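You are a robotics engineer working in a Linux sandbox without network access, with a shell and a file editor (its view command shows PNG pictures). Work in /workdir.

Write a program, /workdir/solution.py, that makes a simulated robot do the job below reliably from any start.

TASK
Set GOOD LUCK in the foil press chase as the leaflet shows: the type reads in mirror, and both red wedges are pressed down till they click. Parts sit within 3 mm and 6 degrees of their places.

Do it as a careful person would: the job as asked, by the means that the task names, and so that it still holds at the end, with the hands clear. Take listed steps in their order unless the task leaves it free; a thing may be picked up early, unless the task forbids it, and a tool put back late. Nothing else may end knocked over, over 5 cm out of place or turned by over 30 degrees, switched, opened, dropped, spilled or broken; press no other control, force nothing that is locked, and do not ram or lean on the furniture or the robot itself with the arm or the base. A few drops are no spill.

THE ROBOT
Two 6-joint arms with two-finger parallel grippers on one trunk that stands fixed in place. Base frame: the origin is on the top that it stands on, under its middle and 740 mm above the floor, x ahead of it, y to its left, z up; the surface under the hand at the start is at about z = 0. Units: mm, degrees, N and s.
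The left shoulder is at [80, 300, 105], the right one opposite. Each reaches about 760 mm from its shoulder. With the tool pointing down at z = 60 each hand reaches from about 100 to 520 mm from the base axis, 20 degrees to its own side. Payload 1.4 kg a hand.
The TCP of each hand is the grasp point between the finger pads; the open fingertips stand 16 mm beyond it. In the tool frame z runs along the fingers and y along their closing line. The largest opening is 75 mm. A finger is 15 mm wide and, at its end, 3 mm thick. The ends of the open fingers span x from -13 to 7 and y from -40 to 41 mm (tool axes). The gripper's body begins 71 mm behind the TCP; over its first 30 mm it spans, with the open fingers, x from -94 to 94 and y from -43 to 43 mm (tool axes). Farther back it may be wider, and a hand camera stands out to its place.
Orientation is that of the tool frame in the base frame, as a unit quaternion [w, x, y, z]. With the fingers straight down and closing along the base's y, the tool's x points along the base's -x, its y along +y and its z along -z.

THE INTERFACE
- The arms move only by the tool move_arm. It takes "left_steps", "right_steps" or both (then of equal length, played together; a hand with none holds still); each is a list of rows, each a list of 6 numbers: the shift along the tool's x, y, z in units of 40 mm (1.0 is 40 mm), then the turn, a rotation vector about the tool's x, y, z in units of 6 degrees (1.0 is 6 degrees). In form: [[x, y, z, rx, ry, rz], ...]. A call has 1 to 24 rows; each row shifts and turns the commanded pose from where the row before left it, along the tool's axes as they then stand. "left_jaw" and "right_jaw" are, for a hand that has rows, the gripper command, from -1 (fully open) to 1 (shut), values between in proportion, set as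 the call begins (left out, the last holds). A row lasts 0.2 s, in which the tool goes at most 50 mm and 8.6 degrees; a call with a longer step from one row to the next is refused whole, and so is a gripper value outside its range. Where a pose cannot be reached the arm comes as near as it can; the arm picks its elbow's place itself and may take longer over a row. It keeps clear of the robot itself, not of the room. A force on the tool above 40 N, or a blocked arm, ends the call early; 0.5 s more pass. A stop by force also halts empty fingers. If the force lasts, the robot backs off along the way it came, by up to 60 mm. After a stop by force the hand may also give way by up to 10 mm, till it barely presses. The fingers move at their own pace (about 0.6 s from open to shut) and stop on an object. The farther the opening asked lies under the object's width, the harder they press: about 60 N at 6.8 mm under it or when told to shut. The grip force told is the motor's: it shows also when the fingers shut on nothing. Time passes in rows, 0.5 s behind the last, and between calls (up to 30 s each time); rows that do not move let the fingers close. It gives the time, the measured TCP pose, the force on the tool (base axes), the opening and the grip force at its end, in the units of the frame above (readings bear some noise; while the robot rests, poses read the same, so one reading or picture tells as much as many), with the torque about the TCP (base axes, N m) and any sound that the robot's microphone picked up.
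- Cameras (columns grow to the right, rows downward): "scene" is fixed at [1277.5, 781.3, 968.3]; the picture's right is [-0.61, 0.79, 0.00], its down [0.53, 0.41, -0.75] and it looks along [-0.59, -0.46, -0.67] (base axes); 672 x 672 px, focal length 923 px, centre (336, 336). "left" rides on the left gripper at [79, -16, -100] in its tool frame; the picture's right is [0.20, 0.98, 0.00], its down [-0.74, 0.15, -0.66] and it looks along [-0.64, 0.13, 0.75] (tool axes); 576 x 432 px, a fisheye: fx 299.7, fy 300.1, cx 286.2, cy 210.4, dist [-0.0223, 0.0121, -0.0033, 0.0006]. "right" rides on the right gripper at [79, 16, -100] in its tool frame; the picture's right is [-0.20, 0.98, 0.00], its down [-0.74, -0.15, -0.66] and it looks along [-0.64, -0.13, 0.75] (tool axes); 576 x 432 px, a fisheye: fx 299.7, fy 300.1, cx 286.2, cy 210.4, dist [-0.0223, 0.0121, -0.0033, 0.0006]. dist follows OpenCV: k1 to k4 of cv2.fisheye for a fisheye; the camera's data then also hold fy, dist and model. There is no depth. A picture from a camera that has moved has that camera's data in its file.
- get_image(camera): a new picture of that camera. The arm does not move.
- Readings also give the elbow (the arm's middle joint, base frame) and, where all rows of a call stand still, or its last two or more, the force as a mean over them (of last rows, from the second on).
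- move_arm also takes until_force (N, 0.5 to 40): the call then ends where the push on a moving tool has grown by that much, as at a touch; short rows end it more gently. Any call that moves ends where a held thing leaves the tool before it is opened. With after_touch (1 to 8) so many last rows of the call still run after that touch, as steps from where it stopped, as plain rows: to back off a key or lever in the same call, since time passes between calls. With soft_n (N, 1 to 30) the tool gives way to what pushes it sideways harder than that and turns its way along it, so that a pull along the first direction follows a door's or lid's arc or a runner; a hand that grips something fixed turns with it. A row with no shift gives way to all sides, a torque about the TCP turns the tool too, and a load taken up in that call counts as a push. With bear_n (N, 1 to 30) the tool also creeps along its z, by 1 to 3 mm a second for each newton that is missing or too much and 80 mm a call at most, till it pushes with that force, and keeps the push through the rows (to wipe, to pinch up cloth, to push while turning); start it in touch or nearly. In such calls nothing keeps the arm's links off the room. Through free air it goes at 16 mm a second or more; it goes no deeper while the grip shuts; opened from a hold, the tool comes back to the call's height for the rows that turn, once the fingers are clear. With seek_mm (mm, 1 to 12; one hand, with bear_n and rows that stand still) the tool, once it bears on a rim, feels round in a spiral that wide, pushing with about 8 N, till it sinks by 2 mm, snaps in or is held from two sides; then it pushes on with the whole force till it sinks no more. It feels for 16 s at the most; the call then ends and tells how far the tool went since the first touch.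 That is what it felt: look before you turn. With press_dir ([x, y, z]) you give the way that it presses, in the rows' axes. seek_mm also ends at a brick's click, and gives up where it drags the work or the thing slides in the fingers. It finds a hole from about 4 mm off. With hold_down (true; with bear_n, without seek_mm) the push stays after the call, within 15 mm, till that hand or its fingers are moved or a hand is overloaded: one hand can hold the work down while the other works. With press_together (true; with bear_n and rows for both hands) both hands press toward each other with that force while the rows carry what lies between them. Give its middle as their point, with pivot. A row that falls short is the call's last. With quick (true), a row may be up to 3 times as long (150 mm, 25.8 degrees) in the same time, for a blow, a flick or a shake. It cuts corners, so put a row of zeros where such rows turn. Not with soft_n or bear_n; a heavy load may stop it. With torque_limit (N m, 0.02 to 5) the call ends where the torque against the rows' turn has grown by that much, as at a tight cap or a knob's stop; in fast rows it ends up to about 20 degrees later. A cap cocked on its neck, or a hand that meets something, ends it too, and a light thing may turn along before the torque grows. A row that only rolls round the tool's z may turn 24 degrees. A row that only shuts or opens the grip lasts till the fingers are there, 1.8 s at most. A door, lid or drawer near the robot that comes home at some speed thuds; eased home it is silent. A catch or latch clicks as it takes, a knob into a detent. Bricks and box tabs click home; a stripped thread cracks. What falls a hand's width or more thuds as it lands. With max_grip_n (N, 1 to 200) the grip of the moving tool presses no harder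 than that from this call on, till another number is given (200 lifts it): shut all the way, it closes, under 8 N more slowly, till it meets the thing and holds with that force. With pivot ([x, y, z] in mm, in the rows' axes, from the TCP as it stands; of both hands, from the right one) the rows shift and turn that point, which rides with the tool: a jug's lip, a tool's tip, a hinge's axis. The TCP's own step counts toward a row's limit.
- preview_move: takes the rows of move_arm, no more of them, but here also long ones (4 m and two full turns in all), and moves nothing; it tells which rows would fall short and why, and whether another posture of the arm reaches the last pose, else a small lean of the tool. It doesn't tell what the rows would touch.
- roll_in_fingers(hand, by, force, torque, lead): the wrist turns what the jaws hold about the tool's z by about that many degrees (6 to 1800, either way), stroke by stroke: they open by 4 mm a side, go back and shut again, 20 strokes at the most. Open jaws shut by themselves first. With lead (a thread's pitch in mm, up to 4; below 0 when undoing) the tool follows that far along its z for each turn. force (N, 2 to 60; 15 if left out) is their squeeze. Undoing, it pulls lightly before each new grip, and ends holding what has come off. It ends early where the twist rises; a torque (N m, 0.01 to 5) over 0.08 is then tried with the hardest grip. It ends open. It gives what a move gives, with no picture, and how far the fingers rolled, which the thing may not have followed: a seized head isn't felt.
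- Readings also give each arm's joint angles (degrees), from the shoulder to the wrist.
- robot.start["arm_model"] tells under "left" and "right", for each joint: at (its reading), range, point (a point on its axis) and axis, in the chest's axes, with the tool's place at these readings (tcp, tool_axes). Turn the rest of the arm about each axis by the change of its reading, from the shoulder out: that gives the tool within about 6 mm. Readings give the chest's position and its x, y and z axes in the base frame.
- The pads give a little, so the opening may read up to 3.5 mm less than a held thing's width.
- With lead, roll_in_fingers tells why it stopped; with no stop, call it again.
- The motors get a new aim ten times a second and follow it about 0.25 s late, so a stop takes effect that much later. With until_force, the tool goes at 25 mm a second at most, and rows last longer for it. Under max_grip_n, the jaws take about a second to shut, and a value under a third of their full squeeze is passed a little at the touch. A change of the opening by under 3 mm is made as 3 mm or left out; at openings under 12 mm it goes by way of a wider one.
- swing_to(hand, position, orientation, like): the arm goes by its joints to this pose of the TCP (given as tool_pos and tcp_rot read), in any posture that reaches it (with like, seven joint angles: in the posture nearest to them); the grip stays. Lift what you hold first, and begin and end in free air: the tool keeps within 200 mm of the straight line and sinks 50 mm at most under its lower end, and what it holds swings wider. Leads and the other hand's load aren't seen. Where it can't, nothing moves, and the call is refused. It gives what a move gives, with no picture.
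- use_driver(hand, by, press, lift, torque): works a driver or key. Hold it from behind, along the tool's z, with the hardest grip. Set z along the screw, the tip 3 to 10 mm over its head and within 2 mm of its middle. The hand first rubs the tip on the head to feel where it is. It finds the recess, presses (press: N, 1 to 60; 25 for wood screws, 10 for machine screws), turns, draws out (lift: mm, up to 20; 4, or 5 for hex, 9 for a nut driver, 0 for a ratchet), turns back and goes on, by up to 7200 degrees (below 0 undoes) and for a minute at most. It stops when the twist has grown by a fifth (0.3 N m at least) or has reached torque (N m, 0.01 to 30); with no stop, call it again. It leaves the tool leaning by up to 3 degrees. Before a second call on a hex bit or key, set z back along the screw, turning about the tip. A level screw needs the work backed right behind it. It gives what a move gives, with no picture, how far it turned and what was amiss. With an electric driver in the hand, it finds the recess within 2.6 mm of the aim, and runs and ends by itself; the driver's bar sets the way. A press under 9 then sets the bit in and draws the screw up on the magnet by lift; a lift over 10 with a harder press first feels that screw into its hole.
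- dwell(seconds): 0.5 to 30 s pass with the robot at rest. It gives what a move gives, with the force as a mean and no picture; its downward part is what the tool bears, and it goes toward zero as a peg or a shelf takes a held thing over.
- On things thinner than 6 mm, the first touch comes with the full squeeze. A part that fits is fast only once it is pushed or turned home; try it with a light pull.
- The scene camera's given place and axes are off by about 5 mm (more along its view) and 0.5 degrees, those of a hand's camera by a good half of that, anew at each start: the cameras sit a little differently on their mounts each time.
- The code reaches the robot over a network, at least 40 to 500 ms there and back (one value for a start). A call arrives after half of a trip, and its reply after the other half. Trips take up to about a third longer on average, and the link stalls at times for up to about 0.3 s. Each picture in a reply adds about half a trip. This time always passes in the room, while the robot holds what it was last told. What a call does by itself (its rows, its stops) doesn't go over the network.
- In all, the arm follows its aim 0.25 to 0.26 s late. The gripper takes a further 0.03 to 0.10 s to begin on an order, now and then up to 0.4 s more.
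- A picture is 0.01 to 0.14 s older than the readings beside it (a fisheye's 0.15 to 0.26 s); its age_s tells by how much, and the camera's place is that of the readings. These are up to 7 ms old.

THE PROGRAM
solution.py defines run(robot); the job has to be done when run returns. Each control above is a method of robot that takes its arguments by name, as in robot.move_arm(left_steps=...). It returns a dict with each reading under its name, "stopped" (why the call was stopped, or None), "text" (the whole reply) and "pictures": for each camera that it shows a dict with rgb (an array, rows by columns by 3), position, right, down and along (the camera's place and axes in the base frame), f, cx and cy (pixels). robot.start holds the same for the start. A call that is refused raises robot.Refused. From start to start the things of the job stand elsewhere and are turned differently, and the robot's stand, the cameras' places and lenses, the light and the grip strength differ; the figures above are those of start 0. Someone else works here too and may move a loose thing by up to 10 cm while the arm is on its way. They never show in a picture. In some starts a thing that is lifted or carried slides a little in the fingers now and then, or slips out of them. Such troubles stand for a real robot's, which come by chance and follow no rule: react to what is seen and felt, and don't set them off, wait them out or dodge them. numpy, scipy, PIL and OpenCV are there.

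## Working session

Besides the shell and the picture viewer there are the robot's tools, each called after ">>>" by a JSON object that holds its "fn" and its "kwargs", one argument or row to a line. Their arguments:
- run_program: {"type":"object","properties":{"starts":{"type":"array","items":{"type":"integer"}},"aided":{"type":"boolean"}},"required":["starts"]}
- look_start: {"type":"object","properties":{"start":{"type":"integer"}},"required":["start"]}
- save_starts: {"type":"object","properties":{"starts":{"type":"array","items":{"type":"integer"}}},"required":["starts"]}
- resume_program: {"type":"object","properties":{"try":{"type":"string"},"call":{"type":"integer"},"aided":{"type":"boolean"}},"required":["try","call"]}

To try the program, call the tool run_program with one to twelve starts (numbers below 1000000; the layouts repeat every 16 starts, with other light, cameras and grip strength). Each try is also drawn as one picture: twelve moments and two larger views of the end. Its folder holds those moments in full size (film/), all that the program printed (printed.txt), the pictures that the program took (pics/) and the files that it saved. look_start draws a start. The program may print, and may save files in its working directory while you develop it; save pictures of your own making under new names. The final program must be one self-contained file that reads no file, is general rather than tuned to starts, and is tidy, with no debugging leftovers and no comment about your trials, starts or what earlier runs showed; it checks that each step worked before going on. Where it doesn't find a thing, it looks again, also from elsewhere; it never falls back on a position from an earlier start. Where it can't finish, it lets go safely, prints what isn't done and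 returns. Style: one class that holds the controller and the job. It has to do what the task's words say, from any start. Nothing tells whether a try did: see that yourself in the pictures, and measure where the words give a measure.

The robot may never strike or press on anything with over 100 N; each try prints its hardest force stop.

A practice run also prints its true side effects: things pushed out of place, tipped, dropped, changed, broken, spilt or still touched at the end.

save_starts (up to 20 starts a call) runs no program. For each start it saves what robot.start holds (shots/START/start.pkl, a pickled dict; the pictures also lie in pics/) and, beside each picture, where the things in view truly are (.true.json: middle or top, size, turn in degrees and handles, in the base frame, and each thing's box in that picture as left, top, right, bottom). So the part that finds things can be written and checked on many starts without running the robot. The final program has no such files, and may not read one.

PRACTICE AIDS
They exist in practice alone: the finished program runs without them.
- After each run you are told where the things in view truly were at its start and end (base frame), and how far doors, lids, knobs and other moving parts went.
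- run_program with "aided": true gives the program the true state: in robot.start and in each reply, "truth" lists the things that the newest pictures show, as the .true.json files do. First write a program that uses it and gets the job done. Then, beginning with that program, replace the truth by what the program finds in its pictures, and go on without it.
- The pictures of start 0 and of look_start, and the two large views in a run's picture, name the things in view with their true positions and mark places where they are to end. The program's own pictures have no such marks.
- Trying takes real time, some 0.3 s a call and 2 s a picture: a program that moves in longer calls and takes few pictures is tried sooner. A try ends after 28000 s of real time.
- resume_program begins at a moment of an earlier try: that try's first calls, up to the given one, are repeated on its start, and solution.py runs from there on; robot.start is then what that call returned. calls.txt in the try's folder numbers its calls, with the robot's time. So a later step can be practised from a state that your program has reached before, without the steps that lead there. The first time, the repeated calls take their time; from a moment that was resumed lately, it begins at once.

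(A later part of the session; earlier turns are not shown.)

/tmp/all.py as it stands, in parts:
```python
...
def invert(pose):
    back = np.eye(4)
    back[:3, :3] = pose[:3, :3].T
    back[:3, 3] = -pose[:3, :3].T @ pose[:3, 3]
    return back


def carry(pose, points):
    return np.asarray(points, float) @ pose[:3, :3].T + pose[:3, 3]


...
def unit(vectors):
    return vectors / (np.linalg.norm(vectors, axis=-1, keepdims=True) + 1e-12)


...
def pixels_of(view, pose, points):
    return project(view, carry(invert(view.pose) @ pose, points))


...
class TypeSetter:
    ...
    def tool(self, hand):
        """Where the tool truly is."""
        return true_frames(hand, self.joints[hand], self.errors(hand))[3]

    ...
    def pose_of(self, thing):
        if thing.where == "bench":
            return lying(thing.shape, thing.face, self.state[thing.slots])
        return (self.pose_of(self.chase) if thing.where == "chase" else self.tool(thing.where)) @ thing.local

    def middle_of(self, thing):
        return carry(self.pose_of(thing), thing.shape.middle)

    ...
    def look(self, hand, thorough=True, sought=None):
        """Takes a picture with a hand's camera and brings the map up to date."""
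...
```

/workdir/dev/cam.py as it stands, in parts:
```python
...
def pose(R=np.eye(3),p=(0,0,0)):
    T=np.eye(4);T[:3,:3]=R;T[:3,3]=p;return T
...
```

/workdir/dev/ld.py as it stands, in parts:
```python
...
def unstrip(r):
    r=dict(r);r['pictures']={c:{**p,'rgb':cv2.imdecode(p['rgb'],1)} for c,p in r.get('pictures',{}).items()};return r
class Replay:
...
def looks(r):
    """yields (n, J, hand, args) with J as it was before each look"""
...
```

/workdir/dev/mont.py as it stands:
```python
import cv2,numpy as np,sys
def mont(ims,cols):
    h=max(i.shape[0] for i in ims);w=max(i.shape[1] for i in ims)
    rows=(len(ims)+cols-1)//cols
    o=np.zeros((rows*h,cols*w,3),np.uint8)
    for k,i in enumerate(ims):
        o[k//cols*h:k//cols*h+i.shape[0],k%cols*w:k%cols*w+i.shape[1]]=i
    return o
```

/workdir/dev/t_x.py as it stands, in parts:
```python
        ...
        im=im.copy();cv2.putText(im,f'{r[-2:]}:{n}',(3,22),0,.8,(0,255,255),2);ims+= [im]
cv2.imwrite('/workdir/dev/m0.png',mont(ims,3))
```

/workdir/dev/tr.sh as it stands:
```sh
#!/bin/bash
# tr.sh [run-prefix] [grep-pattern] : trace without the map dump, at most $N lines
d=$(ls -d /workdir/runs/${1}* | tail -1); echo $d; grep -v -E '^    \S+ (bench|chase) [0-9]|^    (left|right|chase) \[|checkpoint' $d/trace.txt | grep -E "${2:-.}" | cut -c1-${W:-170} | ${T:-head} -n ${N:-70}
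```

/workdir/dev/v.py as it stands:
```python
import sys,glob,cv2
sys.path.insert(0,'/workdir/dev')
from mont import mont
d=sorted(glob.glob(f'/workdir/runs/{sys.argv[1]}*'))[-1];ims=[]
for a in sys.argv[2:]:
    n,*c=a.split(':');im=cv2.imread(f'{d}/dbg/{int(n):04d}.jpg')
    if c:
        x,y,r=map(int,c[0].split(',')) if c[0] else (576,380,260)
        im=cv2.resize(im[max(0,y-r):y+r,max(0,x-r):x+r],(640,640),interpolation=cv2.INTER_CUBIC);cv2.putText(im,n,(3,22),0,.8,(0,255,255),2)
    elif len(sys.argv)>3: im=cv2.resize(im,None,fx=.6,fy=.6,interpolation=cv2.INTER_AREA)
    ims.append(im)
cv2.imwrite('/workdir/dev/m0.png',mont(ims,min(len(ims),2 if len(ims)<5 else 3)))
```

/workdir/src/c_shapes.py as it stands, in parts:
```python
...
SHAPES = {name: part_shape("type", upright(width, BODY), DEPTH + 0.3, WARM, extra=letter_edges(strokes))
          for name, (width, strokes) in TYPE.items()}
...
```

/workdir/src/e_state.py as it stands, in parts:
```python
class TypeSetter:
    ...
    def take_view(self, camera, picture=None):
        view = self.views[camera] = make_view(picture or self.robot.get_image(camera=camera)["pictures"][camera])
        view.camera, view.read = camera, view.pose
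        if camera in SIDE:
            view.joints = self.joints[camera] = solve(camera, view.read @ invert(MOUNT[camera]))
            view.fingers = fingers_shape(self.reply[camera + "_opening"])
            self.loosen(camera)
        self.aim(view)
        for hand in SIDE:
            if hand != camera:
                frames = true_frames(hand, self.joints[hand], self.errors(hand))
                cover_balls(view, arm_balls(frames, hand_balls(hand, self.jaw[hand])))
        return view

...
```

```bash
cd /workdir; N=75 W=150 T=tail dev/tr.sh 019_start34 'stage|lock|heard|SEATED|raised|!!|set_part|wedge\*|held wedge'
```

```text
/workdir/runs/019_start34
    [306] stage C at [-3.1 -0.4  4.3  7.8 -0.  -0.2] F [ 1.   2.2 -1.2] open 24.7
    [307] stage C at [-4.   0.1  1.4  0.8  0.1  0.2] F [-1.1 -0.4 -1.7] open 24.7
    [308] stage C at [-4.2  0.4 -0.1  0.7  0.2  0.3] F [-0.4 -1.7  1. ] open 24.7
    [309] stage C at [ 0.3 -0.7 -0.1 -0.1  1.8 -0. ] F [-3.3 -0.2 -0.5] open 24.7
    [310] stage C at [ 0.2 -0.3  0.1  0.3  1.   0.1] F [0.3 0.7 2.5] open 24.7
[314] < set_part <C> cpu 4.3
[314] SEATED C [-1.1 -0.5  0.9 -0.6 -2.5 -0.3]
[314] 537s > set_part K [-29.1 -22.    6. ]h0
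    [328] stage K at [-5.2 -0.8 12.4  6.3 -0.1 -0.2] F [ 1.3  1.6 -0.7] open 24.7
    [330] stage K at [-6.1 -0.8 12.   6.2 -0.2 -0.2] F [-0.7 -0.3 -1.2] open 24.7
    [331] stage K at [-4.   0.1  5.7  6.3 -0.4 -0.2] F [ 0.1 -0.5 -0.2] open 24.7
    [332] stage K at [-3.5 -0.7  3.8  7.9 -0.2 -0.4] F [ 1.8  3.  -0.7] open 24.7
    [333] stage K at [-3.6 -0.5  0.9  0.6 -0.3 -0.1] F [-1.2 -0.3 -0.7] open 24.7
    [334] stage K at [-4.   0.2 -0.1  0.4 -0.2 -0.1] F [ 0.  -0.6  1.2] open 24.7
    [335] stage K at [-0.5 -1.2  0.  -0.4  1.7  0.1] F [-2.4  0.9 -1. ] open 24.7
    [336] stage K at [-0.6 -0.9 -0.2  0.2  0.9  0. ] F [0.8 1.9 1.7] open 24.7
[340] < set_part <K> cpu 3.5
[340] SEATED K [-1.4  1.  -0.   2.5 -1.5  0.7]
[340] 577s > set_part wedge [-51.  22.   6.]h0
    held wedge True [-0.1  0.1  1.1 -0.1  4.6  0.1] 
  [351] look right [380.4  -1.   60.3]h120 C - U* O* wedge^ wedge C* G* L* O* D* spacer* K* spacer* NEW [('block', 0, 307, -198)]  0.9s
    held wedge True [-0.5 -0.   0.5  0.1  3.5 -0.1] 
    held wedge True [-0.5 -0.   0.3  0.1 -0.7 -0.1] 
    held wedge True [-1.1 -0.2  1.2  0.1 -0.3 -0.1] 
    [398] stage wedge at [-2.4 -2.3 16.7 -7.3 -0.3 -0.1] F [-1.   0.7  0.3] open 24.2
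    held wedge True [-1.  -0.2  1.1 -0.  -0.2 -0.1] 
    [400] stage wedge at [-2.1 -2.5 16.7 -7.4 -0.4 -0.1] F [ 1.1 -1.   0.1] open 24.2
    [401] stage wedge at [-0.  -2.3  7.9 -7.3 -0.3 -0.1] F [-2.2  1.6  0.9] open 24.2
    [402] stage wedge at [ 0.8  4.2 10.4 -7.6  0.  -0.1] F [ 0.7 -1.8 -0.9] open 24.2
    [403] stage wedge at [-0.3  2.7  9.  -0.4  0.1 -0.2] F [-2.3  1.5  2.8] open 24.2
    [404] stage wedge at [-0.2  2.5  8.8 -0.1  0.2 -0.2] F [-2.4  1.3  3.1] open 24.2
    held wedge True [-1.1 -0.2  1.2  0.  -0.6 -0.1] 
    [407] stage wedge at [-1.2 -4.1 17.  -7.1 -0.5 -0.2] F [-0.8  0.5  0.4] open 24.2
    held wedge True [-0.8 -0.2  0.9 -0.  -0.3 -0.1] 
    [409] stage wedge at [-1.  -4.4 15.6 -7.3 -0.6 -0.1] F [-2.1  0.8  0.9] open 24.2
    [410] stage wedge at [ 1.3 -3.7  7.9 -7.3 -0.6 -0.1] F [-3.2  1.9  1.7] open 24.2
    [411] stage wedge at [ 0.1  6.1 10.4 -7.1  0.2 -0.2] F [-1.1  0.3  1.2] open 24.2
    [412] stage wedge at [-0.4  4.   8.7  0.2  0.6 -0.2] F [ 2.4 -0.9  0.3] open 24.2
    [413] stage wedge at [-0.7  3.6  8.8  0.3  0.7 -0.1] F [-2.   1.6  2.9] open 24.2
    held wedge True [-1.1 -0.3  1.2  0.  -0.5 -0.1] 
    [416] stage wedge at [-2.  -3.9 17.2 -7.  -0.2 -0.2] F [-6.5  4.9  2.1] open 24.2
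    held wedge True [-1.  -0.2  1.   0.  -0.5 -0.1] 
    [418] stage wedge at [-1.1 -4.2 17.  -7.1 -0.4 -0.1] F [ 0.2 -0.6  0.3] open 24.2
    [419] stage wedge at [ 0.5 -5.4  8.  -7.2 -0.4  0. ] F [-6.1  3.8  3.6] open 24.2
    [420] stage wedge at [ 1.3  2.2 10.1 -7.7 -0.1 -0.1] F [ 3.  -2.1  0.1] open 24.2
    [421] stage wedge at [ 1.   0.   4.  -1.2  0.  -0. ] F [-2.3  1.9 -0.3] open 24.2
    [422] stage wedge at [-0.8 -0.2  2.4 -1.   0.4  0.1] F [-1.9  1.5  0.7] open 24.2
  [426] look right [304.4  52.3  84.7]h-90 C - U* O* C* O* D* K* wedge*   0.8s
[426] < set_part <wedge> cpu 25.5
[426] SEATED wedge [ 0.5 -0.2  0.9 -0.7  0.2  0.6]
[426] 746s > lock <wedge> 0
  [436] heard snap
[437] 764s > set_part wedge [-51. -22.   6.]h0
    held wedge True [-1.6 -0.2  1.5  0.  -4.2 -0. ] 
    held wedge True [-0.5 -0.1  0.7  0.1  3.1 -0.1] 
    held wedge True [-0.7 -0.1  1.3  0.  -4.3  0. ] 
    held wedge True [-0.3 -0.1  0.1  0.1  3.4 -0.1] 
    held wedge True [-0.4 -0.1  1.3  0.  -4.1 -0. ] 
    held wedge True [-0.5 -0.1  0.4  0.1  2.8 -0.1] 
    held wedge True [-0.4 -0.   0.6  0.1 -0.7 -0.1] 
    held wedge True [ 0.6 -0.3  1.2  0.  -0.1 -0.1] 
  [555] look right [260.8  55.6  78.5]h-91 C - U* O* C* G* O* D* K* wedge* wedge^   0.7s
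    [556] stage wedge at [-1.3  2.3 19.4  6.4 -0.3 -0.1] F [-0.9  0.6  0.4] open 24.2
    held wedge True [ 0.7 -0.3  1.1 -0.1  0.  -0. ] 
    [558] stage wedge at [-0.5  2.3 16.9  6.3 -0.4 -0.3] F [-1.   1.  -0.1] open 24.2
    [559] stage wedge at [ 1.1  1.9  8.2  6.3 -0.2 -0.3] F [-4.6  2.2  0.6] open 24.2
    [560] stage wedge at [ 0.5 -1.7  8.8  7.1  0.1 -0.2] F [-1.7  2.2 -0.2] open 24.2
    [561] stage wedge at [ 1.6 -2.   8.  -0.2  0.1 -0.3] F [ 1.4 -0.8  0.1] open 24.2
    [562] stage wedge at [ 0.8 -1.3  7.9 -0.2  0.1 -0.3] F [-0.3 -0.8  1.9] open 24.2
  [566] look right [257.5  54.5  90.4]h-91 C - U* O* E C* G* O* D* K* wedge* wedge* NEW [('spacer', 1, -24, 149)]  0.8s
[566] < set_part <wedge> cpu 33.1
[566] SEATED wedge [-0.9  0.2  1.  -5.7 -0.5 -3.8]
[566] 1000s > lock <wedge> 0
[584] 1029s > lock <wedge> 1
[600] 1054s > lock <wedge> 2
```

```bash
cd /workdir && N=50 W=150 T=tail dev/tr.sh 019_start33 'stage|lock|heard|SEATED|raised|!!|set_part|held wedge'
```

```text
/workdir/runs/019_start33
[295] < set_part <C> cpu 3.5
[295] SEATED C [-2.5  0.   0.3 -0.9 -2.  -2. ]
[295] 444s > set_part K [-29.1 -22.    6. ]h0
    [310] stage K at [-9.1  3.6 15.7  6.6  0.3 -0.1] F [ 0.5 -0.4 -0.3] open 24.7
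    [312] stage K at [-9.8  3.7 14.3  6.5  0.5  0. ] F [-0.9  0.1 -1.3] open 24.7
    [313] stage K at [-8.3  4.   9.3  6.7  0.2 -0.1] F [-0.5  0.7 -0.9] open 24.7
    [314] stage K at [-8.9 -1.   6.2  7.4  0.5 -0. ] F [ 2.1  1.7 -1.5] open 24.7
    [315] stage K at [-8.6  0.5  3.5  0.2 -0.   0.1] F [ 0.4  0.7 -1.2] open 24.7
    [316] stage K at [-9.1  0.9  1.6  0.1  0.3  0.1] F [-1.4 -0.8 -0.9] open 24.7
    [317] stage K at [-1.   0.4  1.3 -0.5  1.8  0.1] F [-1.9  0.9 -1. ] open 24.7
    [318] stage K at [-1.9  1.1 -0.2 -0.1  1.   0.3] F [1.8 0.2 2.5] open 24.7
[322] < set_part <K> cpu 4.4
[322] SEATED K [-4.4  0.7  1.   0.5 -2.   0.4]
[322] 479s > set_part wedge [-51.  22.   6.]h0
    held wedge True [ 0.2 -0.   0.6 -0.1  3.6  0.1] 
    held wedge True [ 0.1 -0.1  1.1 -0.  -0.9 -0.1] 
    [350] stage wedge at [-2.8 -1.9 13.7 -6.3 -0.4  0.2] F [-0.7 -0.  -0.3] open 24.2
    held wedge True [ 0.6 -0.   0.5  0.   0.3 -0.1] 
    [352] stage wedge at [-2.2 -3.3 10.7 -6.8 -0.4  0.2] F [-1.3  0.6  0. ] open 24.2
    [353] stage wedge at [-2.3 -2.8 10.2 -6.4  0.2  0.1] F [-3.   1.4  2.8] open 24.2
    [354] stage wedge at [-1.7 -0.  10.4 -7.5  0.5  0.2] F [ 0.4 -2.8  1.8] open 24.2
    [355] stage wedge at [-2.2 -0.5  9.   0.   0.8  0.1] F [-2.   0.5  4.1] open 24.2
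    [356] stage wedge at [-2.3 -0.8  8.7  0.1  1.   0.3] F [ 1.3 -0.7  2.9] open 24.2
    held wedge True [ 0.2 -0.2  1.  -0.1  0.  -0.1] 
    [359] stage wedge at [-2.4 -3.7 14.  -6.6 -0.3  0.1] F [-1.9  1.2 -0.6] open 24.2
    held wedge True [ 0.5 -0.1  0.5 -0.1 -0.4 -0.1] 
    [361] stage wedge at [-2.5 -5.1 13.5 -6.8 -0.3  0.3] F [ 6.4 -3.4 -1.5] open 24.2
    [362] stage wedge at [-0.6 -4.5  7.8 -6.7  0.2  0.2] F [-1.3  1.8  1.8] open 24.2
    [363] stage wedge at [ 1.8  0.9  5.4 -7.4 -0.4  0.1] F [ 1.7 -2.4 -0.3] open 24.2
    [364] stage wedge at [ 0.2 -0.6  0.5 -0.3  0.1  0.2] F [-7.   3.1  0.5] open 24.2
    [365] stage wedge at [ 0.3 -0.7  0.  -0.1  0.1  0.2] F [-2.4  0.8  1.1] open 24.2
[369] < set_part <wedge> cpu 12.6
[369] SEATED wedge [ 0.6 -0.4  1.  -0.8  0.3  0.4]
[369] 567s > lock <wedge> 0
  [380] heard snap
[381] 584s > set_part wedge [-51. -22.   6.]h0
    held wedge True [-0.3  0.   1.   0.  -4.  -0. ] 
    held wedge True [-0.7 -0.1  0.7 -0.  -1.7  0. ] 
    held wedge True [-0.3 -0.3  0.6 -0.1 -0.3  0.1] 
    [425] stage wedge at [-2.6  3.3 13.1  7.  -0.1 -0. ] F [-0.2  0.5 -0.6] open 24.2
    held wedge True [-0.7 -0.3 -0.2  0.  -4.4 -0.1] 
    [427] stage wedge at [-3.1  3.9 13.5  7.1  0.   0.2] F [ 2.7 -0.6  0.4] open 24.2
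    [428] stage wedge at [-1.6  3.5  8.1  7.1  0.3  0.2] F [-1.8  0.2  1.6] open 24.2
    [429] stage wedge at [-0.4 -0.6  4.9  7.7  0.1  0.2] F [-1.6  1.9  1.6] open 24.2
    [430] stage wedge at [ 0.3  0.6  2.9  0.8 -0.2  0.4] F [-1.7  1.7  0.7] open 24.2
    [431] stage wedge at [ 0.6  0.7  1.6  0.8 -0.2  0.2] F [ 0.9 -0.2  0.3] open 24.2
[435] < set_part <wedge> cpu 12.0
[435] SEATED wedge [ 0.8 -0.3  1.5 -1.  -0.1  1. ]
[435] 672s > lock <wedge> 0
  [446] heard snap
```

```bash
cd /workdir && N=40 W=170 dev/tr.sh 019_start34 '^ *\[(34[0-9]|35[0-9]|39[0-9])\]' | grep -v stage; cat > dev/raw.py <<'EOF'
# raw.py RUN n:x,y,r ...  (coordinates as in the 2x overlays) -> raw crops
R=Replay(sys.argv[1]);ims=[]
for a in sys.argv[2:]:
    n,*c=a.split(':');p=list(unstrip(R.at(int(n))[2])['pictures'].values())[0]
    im=cv2.resize(p['rgb'][...,::-1],None,fx=2,fy=2,interpolation=cv2.INTER_CUBIC)
    if c:
        x,y,r=map(int,c[0].split(',')) if c[0] else (576,380,260)
        im=cv2.resize(cv2.copyMakeBorder(im,r,r,r,r,0)[y:y+2*r,x:x+2*r],(640,640),interpolation=cv2.INTER_CUBIC)
    elif len(sys.argv)>3: im=cv2.resize(im,None,fx=.6,fy=.6,interpolation=cv2.INTER_AREA)
    im=im.copy();cv2.putText(im,n,(3,22),0,.8,(0,255,255),2);ims.append(im)
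cv2.imwrite('/workdir/dev/m0.png',mont(ims,min(len(ims),2 if len(ims)<5 else 3)))
EOF
ls runs/019_start34/dbg | tr '\n' ' ' | tail -c 700
```

```text
/workdir/runs/019_start34
  [340] look left [256.6  42.7  69.4]h90 C L U* C* L* O* D* spacer* K*   0.8s
[340] 577s > survey fn [261.92  32.09  16.87] 40 4
[340] < survey <rec> cpu 0.0
[340] < insert True cpu 1.6
[340] < set_part <K> cpu 3.5
[340] SEATED K [-1.4  1.  -0.   2.5 -1.5  0.7]
[340] 577s > set_part wedge [-51.  22.   6.]h0
[340] 577s > survey fn [283.18   1.2   16.  ] 90 8
[340] < survey <wedge> <wedge> cpu 0.0
[340] 577s > plan <wedge> [-51.  22.   6.]h0 0
[340] < plan <right lean 90 seats False n 3 skew 0 goal [375.   9.]> cpu 1.5
[340] 577s > plan <wedge> [-51.  22.   6.]h0 0
[340] < plan <right lean -90 seats False n 3 skew 0 goal [375.   9.]> cpu 1.3
[340] 577s > grip <wedge> <right lean 90 seats False n 3 skew 0 goal [375.   9.]>
  [344] look right [ 404.7 -288.1   60.2]h158 - - wedge   0.1s
  [346] look right [ 405.8 -287.    23.7]h158 - - wedge   0.1s
[348] < grip True cpu 0.3
[349] 596s > set_down <wedge> [374.8   9.1   7. ]h-60
  [351] look right [380.4  -1.   60.3]h120 C - U* O* wedge^ wedge C* G* L* O* D* spacer* K* spacer* NEW [('block', 0, 307, -198)]  0.9s
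  [356] look right [381.4   4.4  61.9]h120 C - U* O* wedge wedge C* G* L* O* D* spacer* K* spacer*   0.9s
[356] 607s > survey fn [282.02   2.39  16.  ] 90 8
[356] < survey <wedge> <wedge> cpu 0.0
[356] 607s > plan <wedge> [-51.  22.   6.]h0 0
[356] < plan <right lean -40 seats False n 2 skew 0 goal [384.  -1.]> cpu 1.9
[356] 607s > plan <wedge> [-51.  22.   6.]h0 0
[356] < plan <right lean -90 seats False n 3 skew 0 goal [ 355. -114.]> cpu 1.8
[356] 607s > grip <wedge> <right lean -40 seats False n 2 skew 0 goal [384.  -1.]>
  [359] look right [406.2 -37.   60.3]h-60 C L wedge wedge   0.3s
  [390] look right [398.9 -26.1  71.6]h-74 C L U* O* wedge C* G* L* O* D* spacer* K* spacer* wedge   0.8s
  [392] look right [397.5 -26.9  32.5]h-73 C - wedge   0.1s
[394] < grip True cpu 1.1
[395] 698s > insert <wedge> [-51.  22.   6.]h0 [303.9  53.7   6. ]h90
  [397] look right [306.1  55.2  78. ]h-90 C - U* O* E C* O* D* K* wedge^   0.7s
[397] 700s > enter <wedge> [-51.  22.   6.]h0 0
  [399] look right [305.   54.6  55.1]h-91 C - wedge^   0.1s
64.jpg 0269.jpg 0271.jpg 0277.jpg 0279.jpg 0290.jpg 0294.jpg 0296.jpg 0301.jpg 0303.jpg 0314.jpg 0319.jpg 0321.jpg 0327.jpg 0329.jpg 0340.jpg 0344.jpg 0346.jpg 0351.jpg 0356.jpg 0359.jpg 0361.jpg 0367.jpg 0372.jpg 0375.jpg 0377.jpg 0382.jpg 0387.jpg 0390.jpg 0392.jpg 0397.jpg 0399.jpg 0406.jpg 0408.jpg 0415.jpg 0417.jpg 0426.jpg 0429.jpg 0431.jpg 0440.jpg 0442.jpg 0447.jpg 0452.jpg 0454.jpg 0456.jpg 0462.jpg 0467.jpg 0471.jpg 0473.jpg 0478.jpg 0483.jpg 0485.jpg 0487.jpg 0493.jpg 0498.jpg 0501.jpg 0503.jpg 0508.jpg 0513.jpg 0515.jpg 0517.jpg 0523.jpg 0528.jpg 0532.jpg 0534.jpg 0540.jpg 0545.jpg 0547.jpg 0549.jpg 0555.jpg 0557.jpg 0566.jpg 0569.jpg 0571.jpg 0586.jpg 0588.jpg 0602.jpg 0604.jpg 
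```

```bash
cd /workdir && dev/py dev/raw.py 019_start34 344:576,420,170 346:576,480,200 390:576,420,200 392:576,480,200 399:576,480,200 426:576,380,200; cp dev/m0.png dev/m1.png; python dev/v.py 019_start34 344:576,420,170 346:576,480,200 390:576,420,200 392:576,480,200 399:576,480,200 426:576,380,200
```

```text
(no output)
```

View /workdir/dev/m0.png

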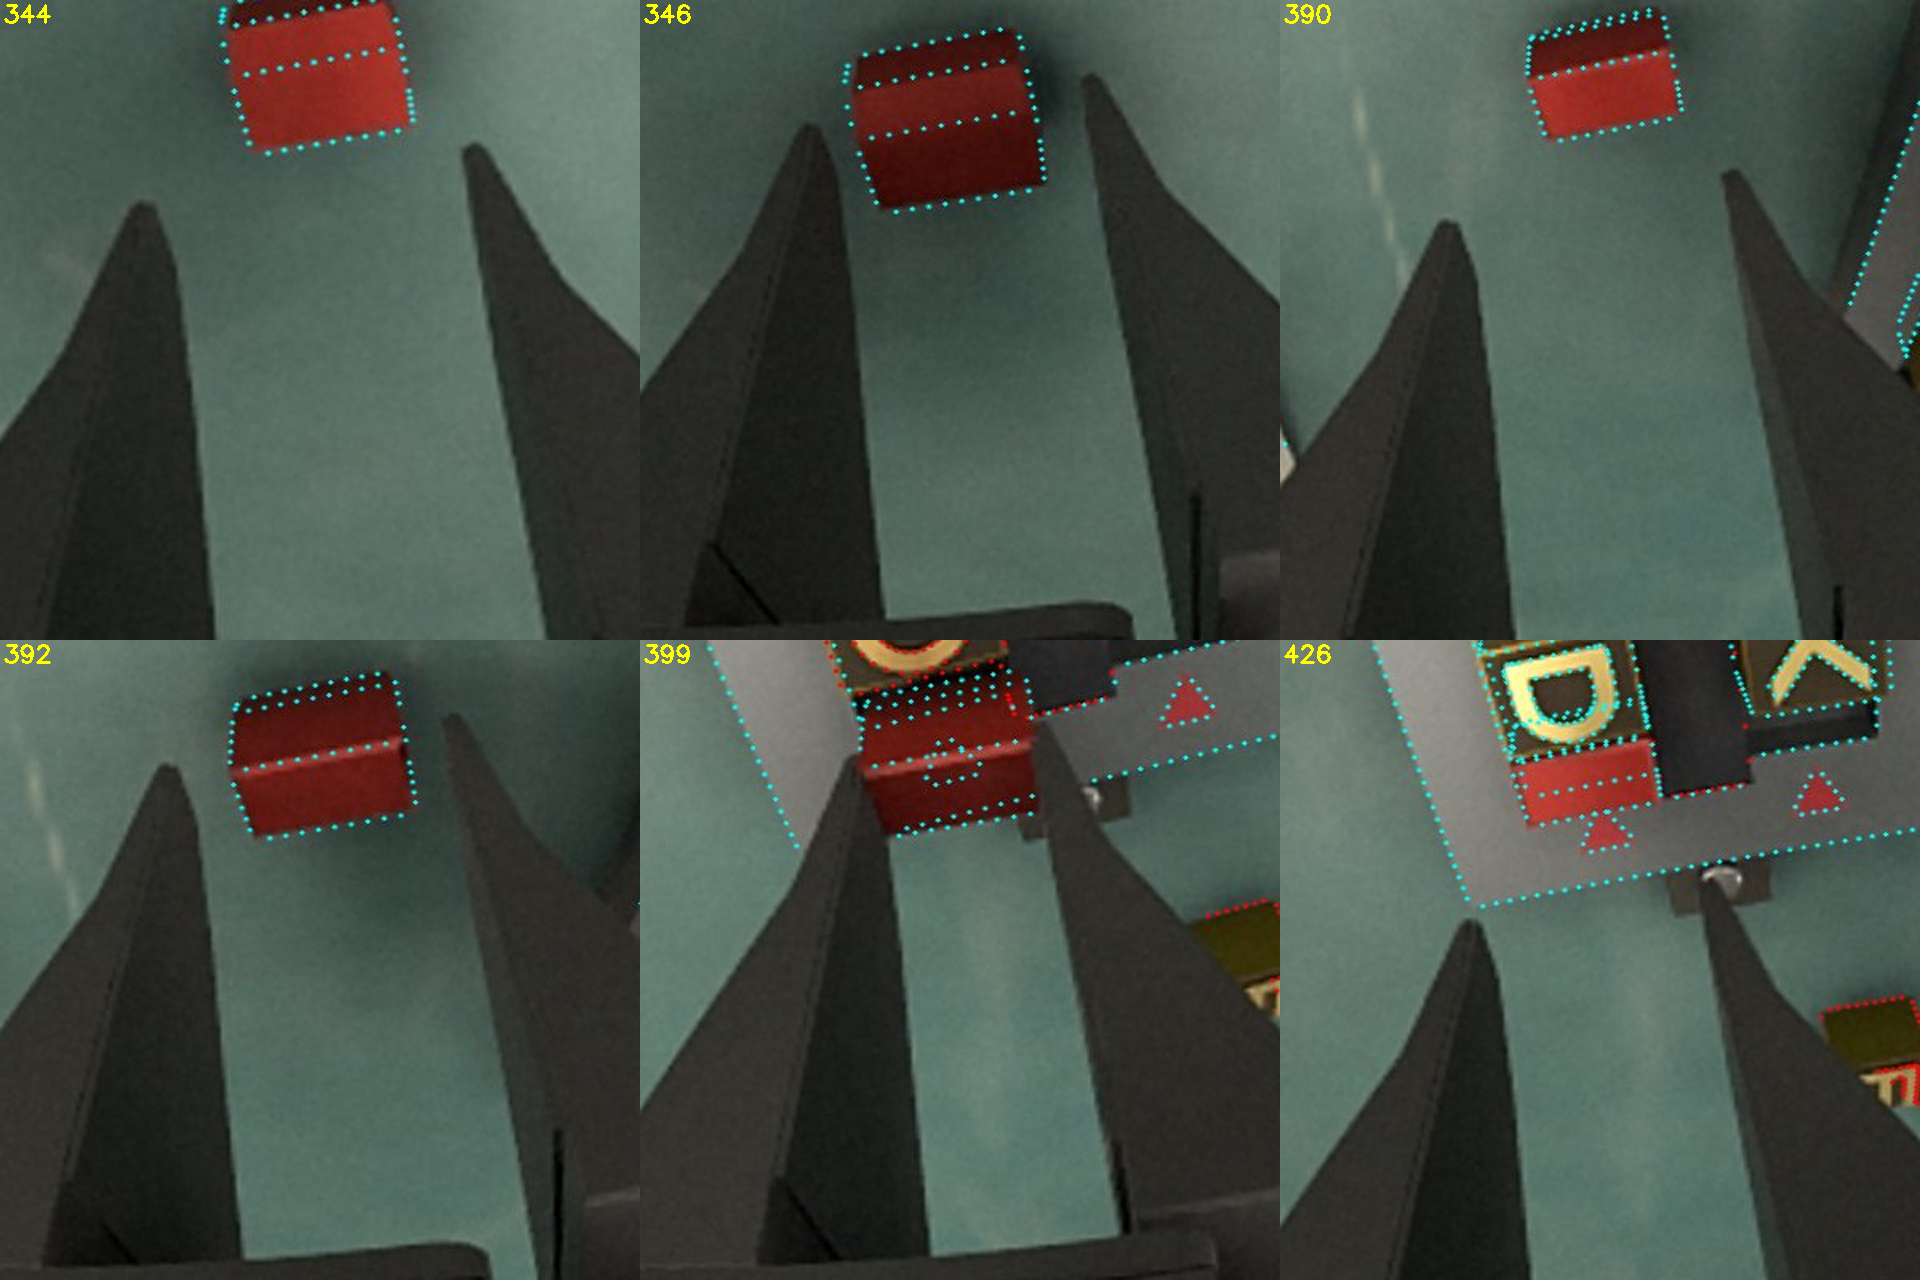

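```bash
cd /workdir && ls runs/019_start34/dbg | tr '\n' ' ' | tail -c 100; cat > dev/t_w.py <<'EOF'
def say(*a,**k): pass
def overlay(*a,**k): pass
ims=[]
for r in sys.argv[1:]:
    c=[]
    for n,J,hand,a in looks(r):
        if n<330: continue
        if not any(p.name=='wedge' and p.where!='chase' and np.linalg.norm(J.middle_of(p)-J.tool(hand)[:3,3])<70 for p in J.parts): continue
        v=J.look(hand,*a)
        for p in J.parts:
            if p.name=='wedge' and p.seen is v:
                P=J.pose_of(p);eye=carry(invert(P),v.pose[:3,3])-[0,0,10];d=np.linalg.norm(eye)
                if d<175: c.append((n,v,P,unit(eye)))
    c.sort(key=lambda t:-abs(t[3][0]))
    for n,v,P,e in c[:4]:
        m=pixels_of(v,P,[0,0,10.5]);s=7
        M=np.array([[s,0,320-s*m[0]],[0,s,320-s*m[1]]]);im=cv2.warpAffine(v.image.clip(0,255).astype(np.uint8)[...,::-1],M,(640,640),flags=cv2.INTER_CUBIC)
        im=np.ascontiguousarray((255*(im/255.)**.7).astype(np.uint8))
        for q in pixels_of(v,P,SHAPES['wedge'].solids[0].corners): cv2.circle(im,tuple(((q-m)*s+320).round().astype(int)),2,(255,255,0),-1)
        cv2.putText(im,f'{r[-2:]}:{n} {e.round(2)}',(3,22),0,.7,(0,255,255),2);ims.append(im)
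cv2.imwrite('/workdir/dev/m0.png',mont(ims[:6],3))
EOF
dev/py dev/t_w.py 019_start34 019_start33
```

```text
 0547.jpg 0549.jpg 0555.jpg 0557.jpg 0566.jpg 0569.jpg 0571.jpg 0586.jpg 0588.jpg 0602.jpg 0604.jpg 
```

View /workdir/dev/m0.png

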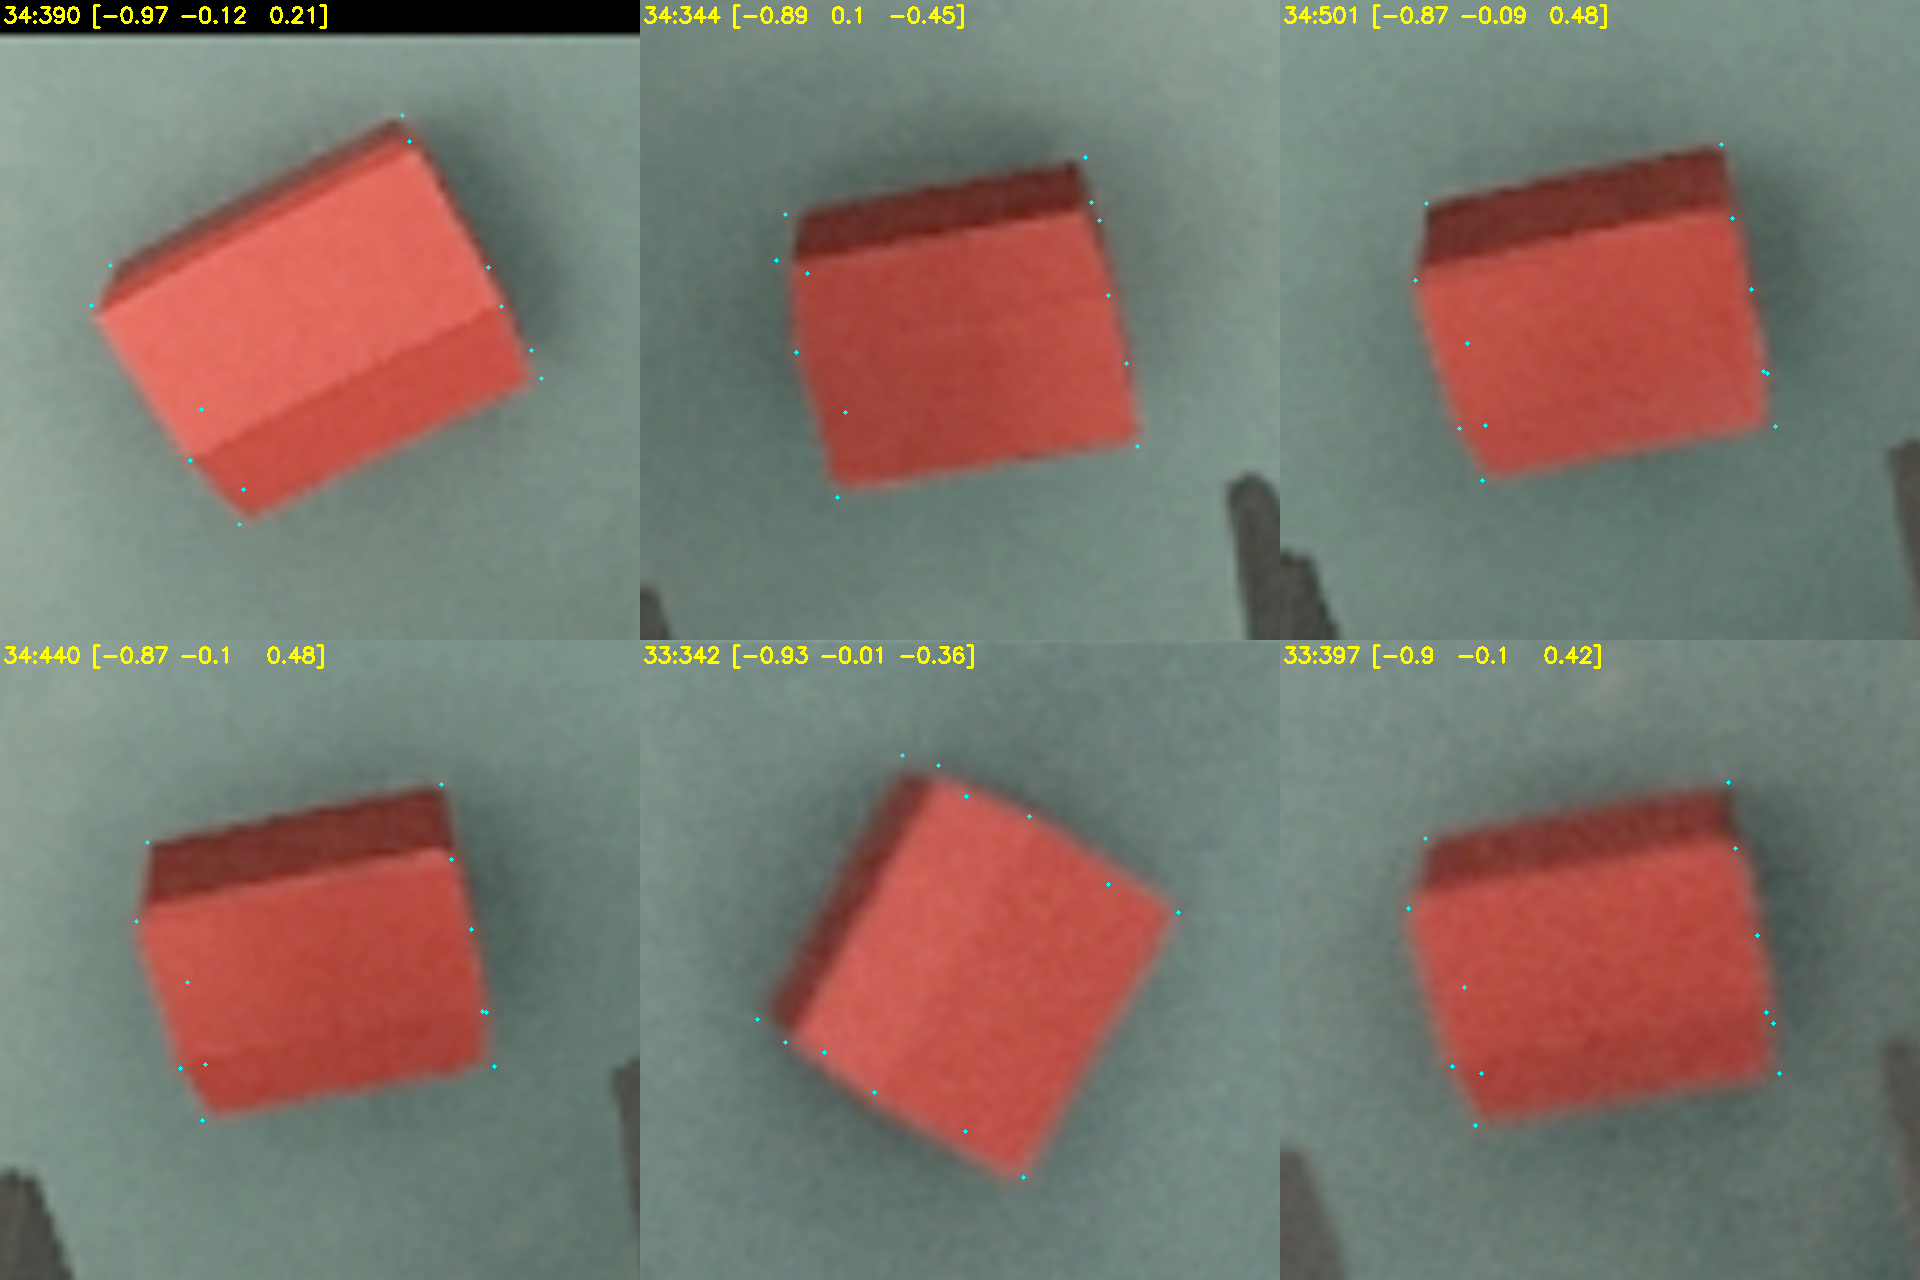

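```bash
cd /workdir && grep -n -E 'set_part K' runs/019_start35/trace.txt; sed -n '/> set_part K/,$p' runs/019_start35/trace.txt | grep -E 'stage|SEATED|raised|!!|set_part|held|> grip|put_aside' | cut -c1-130 | head -70
```

```text
388:[344] 561s > set_part K [-29.1 -22.    6. ]h0
[344] 561s > set_part K [-29.1 -22.    6. ]h0
[345] 561s > grip <K> <right lean -5 seats True n 1 skew 0 goal [ 305. -216.]>
    held K True [ 0.1  0.1 -0.8  0.2  0.2 -0.1] 
    [357] stage K at [-8.6  1.8 13.2  6.6  0.4  0.3] F [ 0.4  0.1 -0.6] open 24.6
    held K True [ 0.1  0.1 -0.9  0.1  0.2 -0.1] 
    [359] stage K at [-7.7  1.9 13.2  6.6  0.2  0.1] F [-0.3  0.4 -0.6] open 24.6
    [360] stage K at [-7.9  2.7  9.   6.7  0.1  0.1] F [-0.2  0.4  2.3] open 24.6
    [361] stage K at [-7.1 -0.6  6.1  7.6 -0.1  0.4] F [-0.6  1.9  0.2] open 24.6
    [362] stage K at [-8.8 -0.4  1.   0.   0.6  0. ] F [ 0.5 -1.8 -1.2] open 24.6
    [363] stage K at [-9.2 -0.   0.   0.1  0.6 -0.1] F [ 0.8 -1.1  0.9] open 24.6
    [364] stage K at [-0.2 -0.1  0.4 -0.1  1.5  0.3] F [-5.4 -1.2  1.8] open 24.6
    [365] stage K at [-1.4  0.4  0.1  0.1  0.8  0.1] F [-0.5 -0.4  2.8] open 24.6
[371] 603s > grip <K> <right lean -5 seats True n 1 skew 0 goal [ 305. -216.]>
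    held K True [ 0.4  0.3  2.4  0.1 -1.9  0.1] 
    [384] stage K at [-9.   1.8 12.6  6.9  0.8  0.2] F [ 0.4 -0.5 -1.2] open 24.6
    held K True [ 0.5  0.4  2.3 -0.2 -1.8  0.1] 
    [386] stage K at [-9.5  1.3 12.5  6.7  0.6 -0. ] F [ 0.2 -0.6  0.1] open 24.6
    [387] stage K at [-7.4  3.  10.4  7.   0.2 -0.1] F [-2.  -1.   3.7] open 24.6
    [388] stage K at [-6.4  2.7 10.2  8.5 -0.3  0.1] F [-0.1  1.4  4.4] open 24.6
    [389] stage K at [-6.6  3.7 11.3  1.4 -0.2  0. ] F [ 0.1 -1.2  6.6] open 24.6
    [390] stage K at [-6.6  3.7 11.2  1.4 -0.2  0. ] F [-1.  -2.3  7.8] open 24.6
    held K True [ 0.3  0.3  2.5  0.3 -2.1 -0.1] 
    [393] stage K at [-9.8  2.9 13.6  6.8  0.7 -0.2] F [-0.1 -0.3 -0.2] open 24.6
    held K True [ 0.4  0.4  2.5 -0.  -1.7 -0. ] 
    [395] stage K at [-9.5  2.5 12.2  6.5  0.3 -0.2] F [-0.2  1.5 -1.4] open 24.6
    [396] stage K at [-9.2  4.1 10.3  6.9 -0.  -0. ] F [-0.3 -1.4  3.9] open 24.6
    [397] stage K at [-8.2  2.8 10.1  8.5 -0.3  0.4] F [-0.6  1.   4.1] open 24.6
    [398] stage K at [-9.   3.4 11.   1.5  0.1  0.1] F [-0.4 -2.3  6.7] open 24.6
    [399] stage K at [-8.8  3.5 10.8  1.5 -0.2 -0. ] F [-0.9 -3.6  7.1] open 24.6
    held K True [ 0.3  0.3  2.6  0.3 -1.9  0. ] 
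    [402] stage K at [-11.5   5.   13.5   6.9   0.6   0.1] F [ 0.1  0.4 -0.3] open 24.6
    held K True [ 0.5  0.4  2.2  0.  -1.9 -0. ] 
    [404] stage K at [-11.7   4.8  12.7   6.7   0.6   0.2] F [ 0.6 -0.2 -0.1] open 24.6
    [405] stage K at [-10.8   5.9  10.8   7.    0.2   0. ] F [-0.6 -1.1  4.6] open 24.6
    [406] stage K at [-9.6  3.4 10.4  8.9 -0.1  0.5] F [-1.1  1.5  3.4] open 24.6
    [407] stage K at [-9.7  3.9 11.3  1.4  0.  -0.2] F [-1.3  0.9  7.8] open 24.6
    [408] stage K at [-9.8  4.  11.2  1.3 -0.  -0.1] F [-1.3 -1.5  8.5] open 24.6
    held K True [ 0.3  0.3  2.5  0.3 -2.1 -0. ] 
[410] ! insert raised it would not go in
[410] 659s > put_aside <K>
    held K True [-0.5  0.1  3.8  0.1 -1.6  0. ] 
[421] 670s > grip <K> <right lean -5 seats True n 1 skew 0 goal [ 306. -216.]>
    held K True [ 0.9  0.1 -0.6  0.2  0.1  0. ] 
    [433] stage K at [-9.6  2.5 13.2  6.7  0.7  0.1] F [ 1.1  0.5 -0.6] open 24.6
    held K True [ 0.8  0.2 -0.5 -0.1  0.3 -0. ] 
    [435] stage K at [-9.1  1.8 12.4  6.4  0.3 -0.1] F [ 0.6  0.4 -1.5] open 24.6
    [436] stage K at [-8.8  2.4  8.8  6.6  0.3 -0.3] F [ 0.3 -0.   4.4] open 24.6
    [437] stage K at [-8.  -0.8  6.5  7.6 -0.   0.2] F [-1.3  2.   0.9] open 24.6
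    [438] stage K at [-9.6 -0.1  1.   0.1  0.8  0.1] F [ 0.3 -1.6 -1.7] open 24.6
    [439] stage K at [-9.7 -0.   0.6 -0.   0.8  0.2] F [ 0.5 -0.5  1.3] open 24.6
    [440] stage K at [0.  0.  0.6 0.  1.6 0.4] F [-4.  -1.   2.5] open 24.6
    [441] stage K at [-1.4  0.9  0.5 -0.   0.8  0.2] F [-0.5 -0.1  2.9] open 24.6
[447] 704s > grip <K> <right lean -5 seats True n 1 skew 0 goal [ 306. -216.]>
  [456] STOPPED stopped in row 5 (right hand): the held thing left the tool; the commanded pose is now the measured one
[456] !! the K slipped out of the fingers
[842] ! set_part raised it would not go in, the K slipped out of the fingers, it was not found
```

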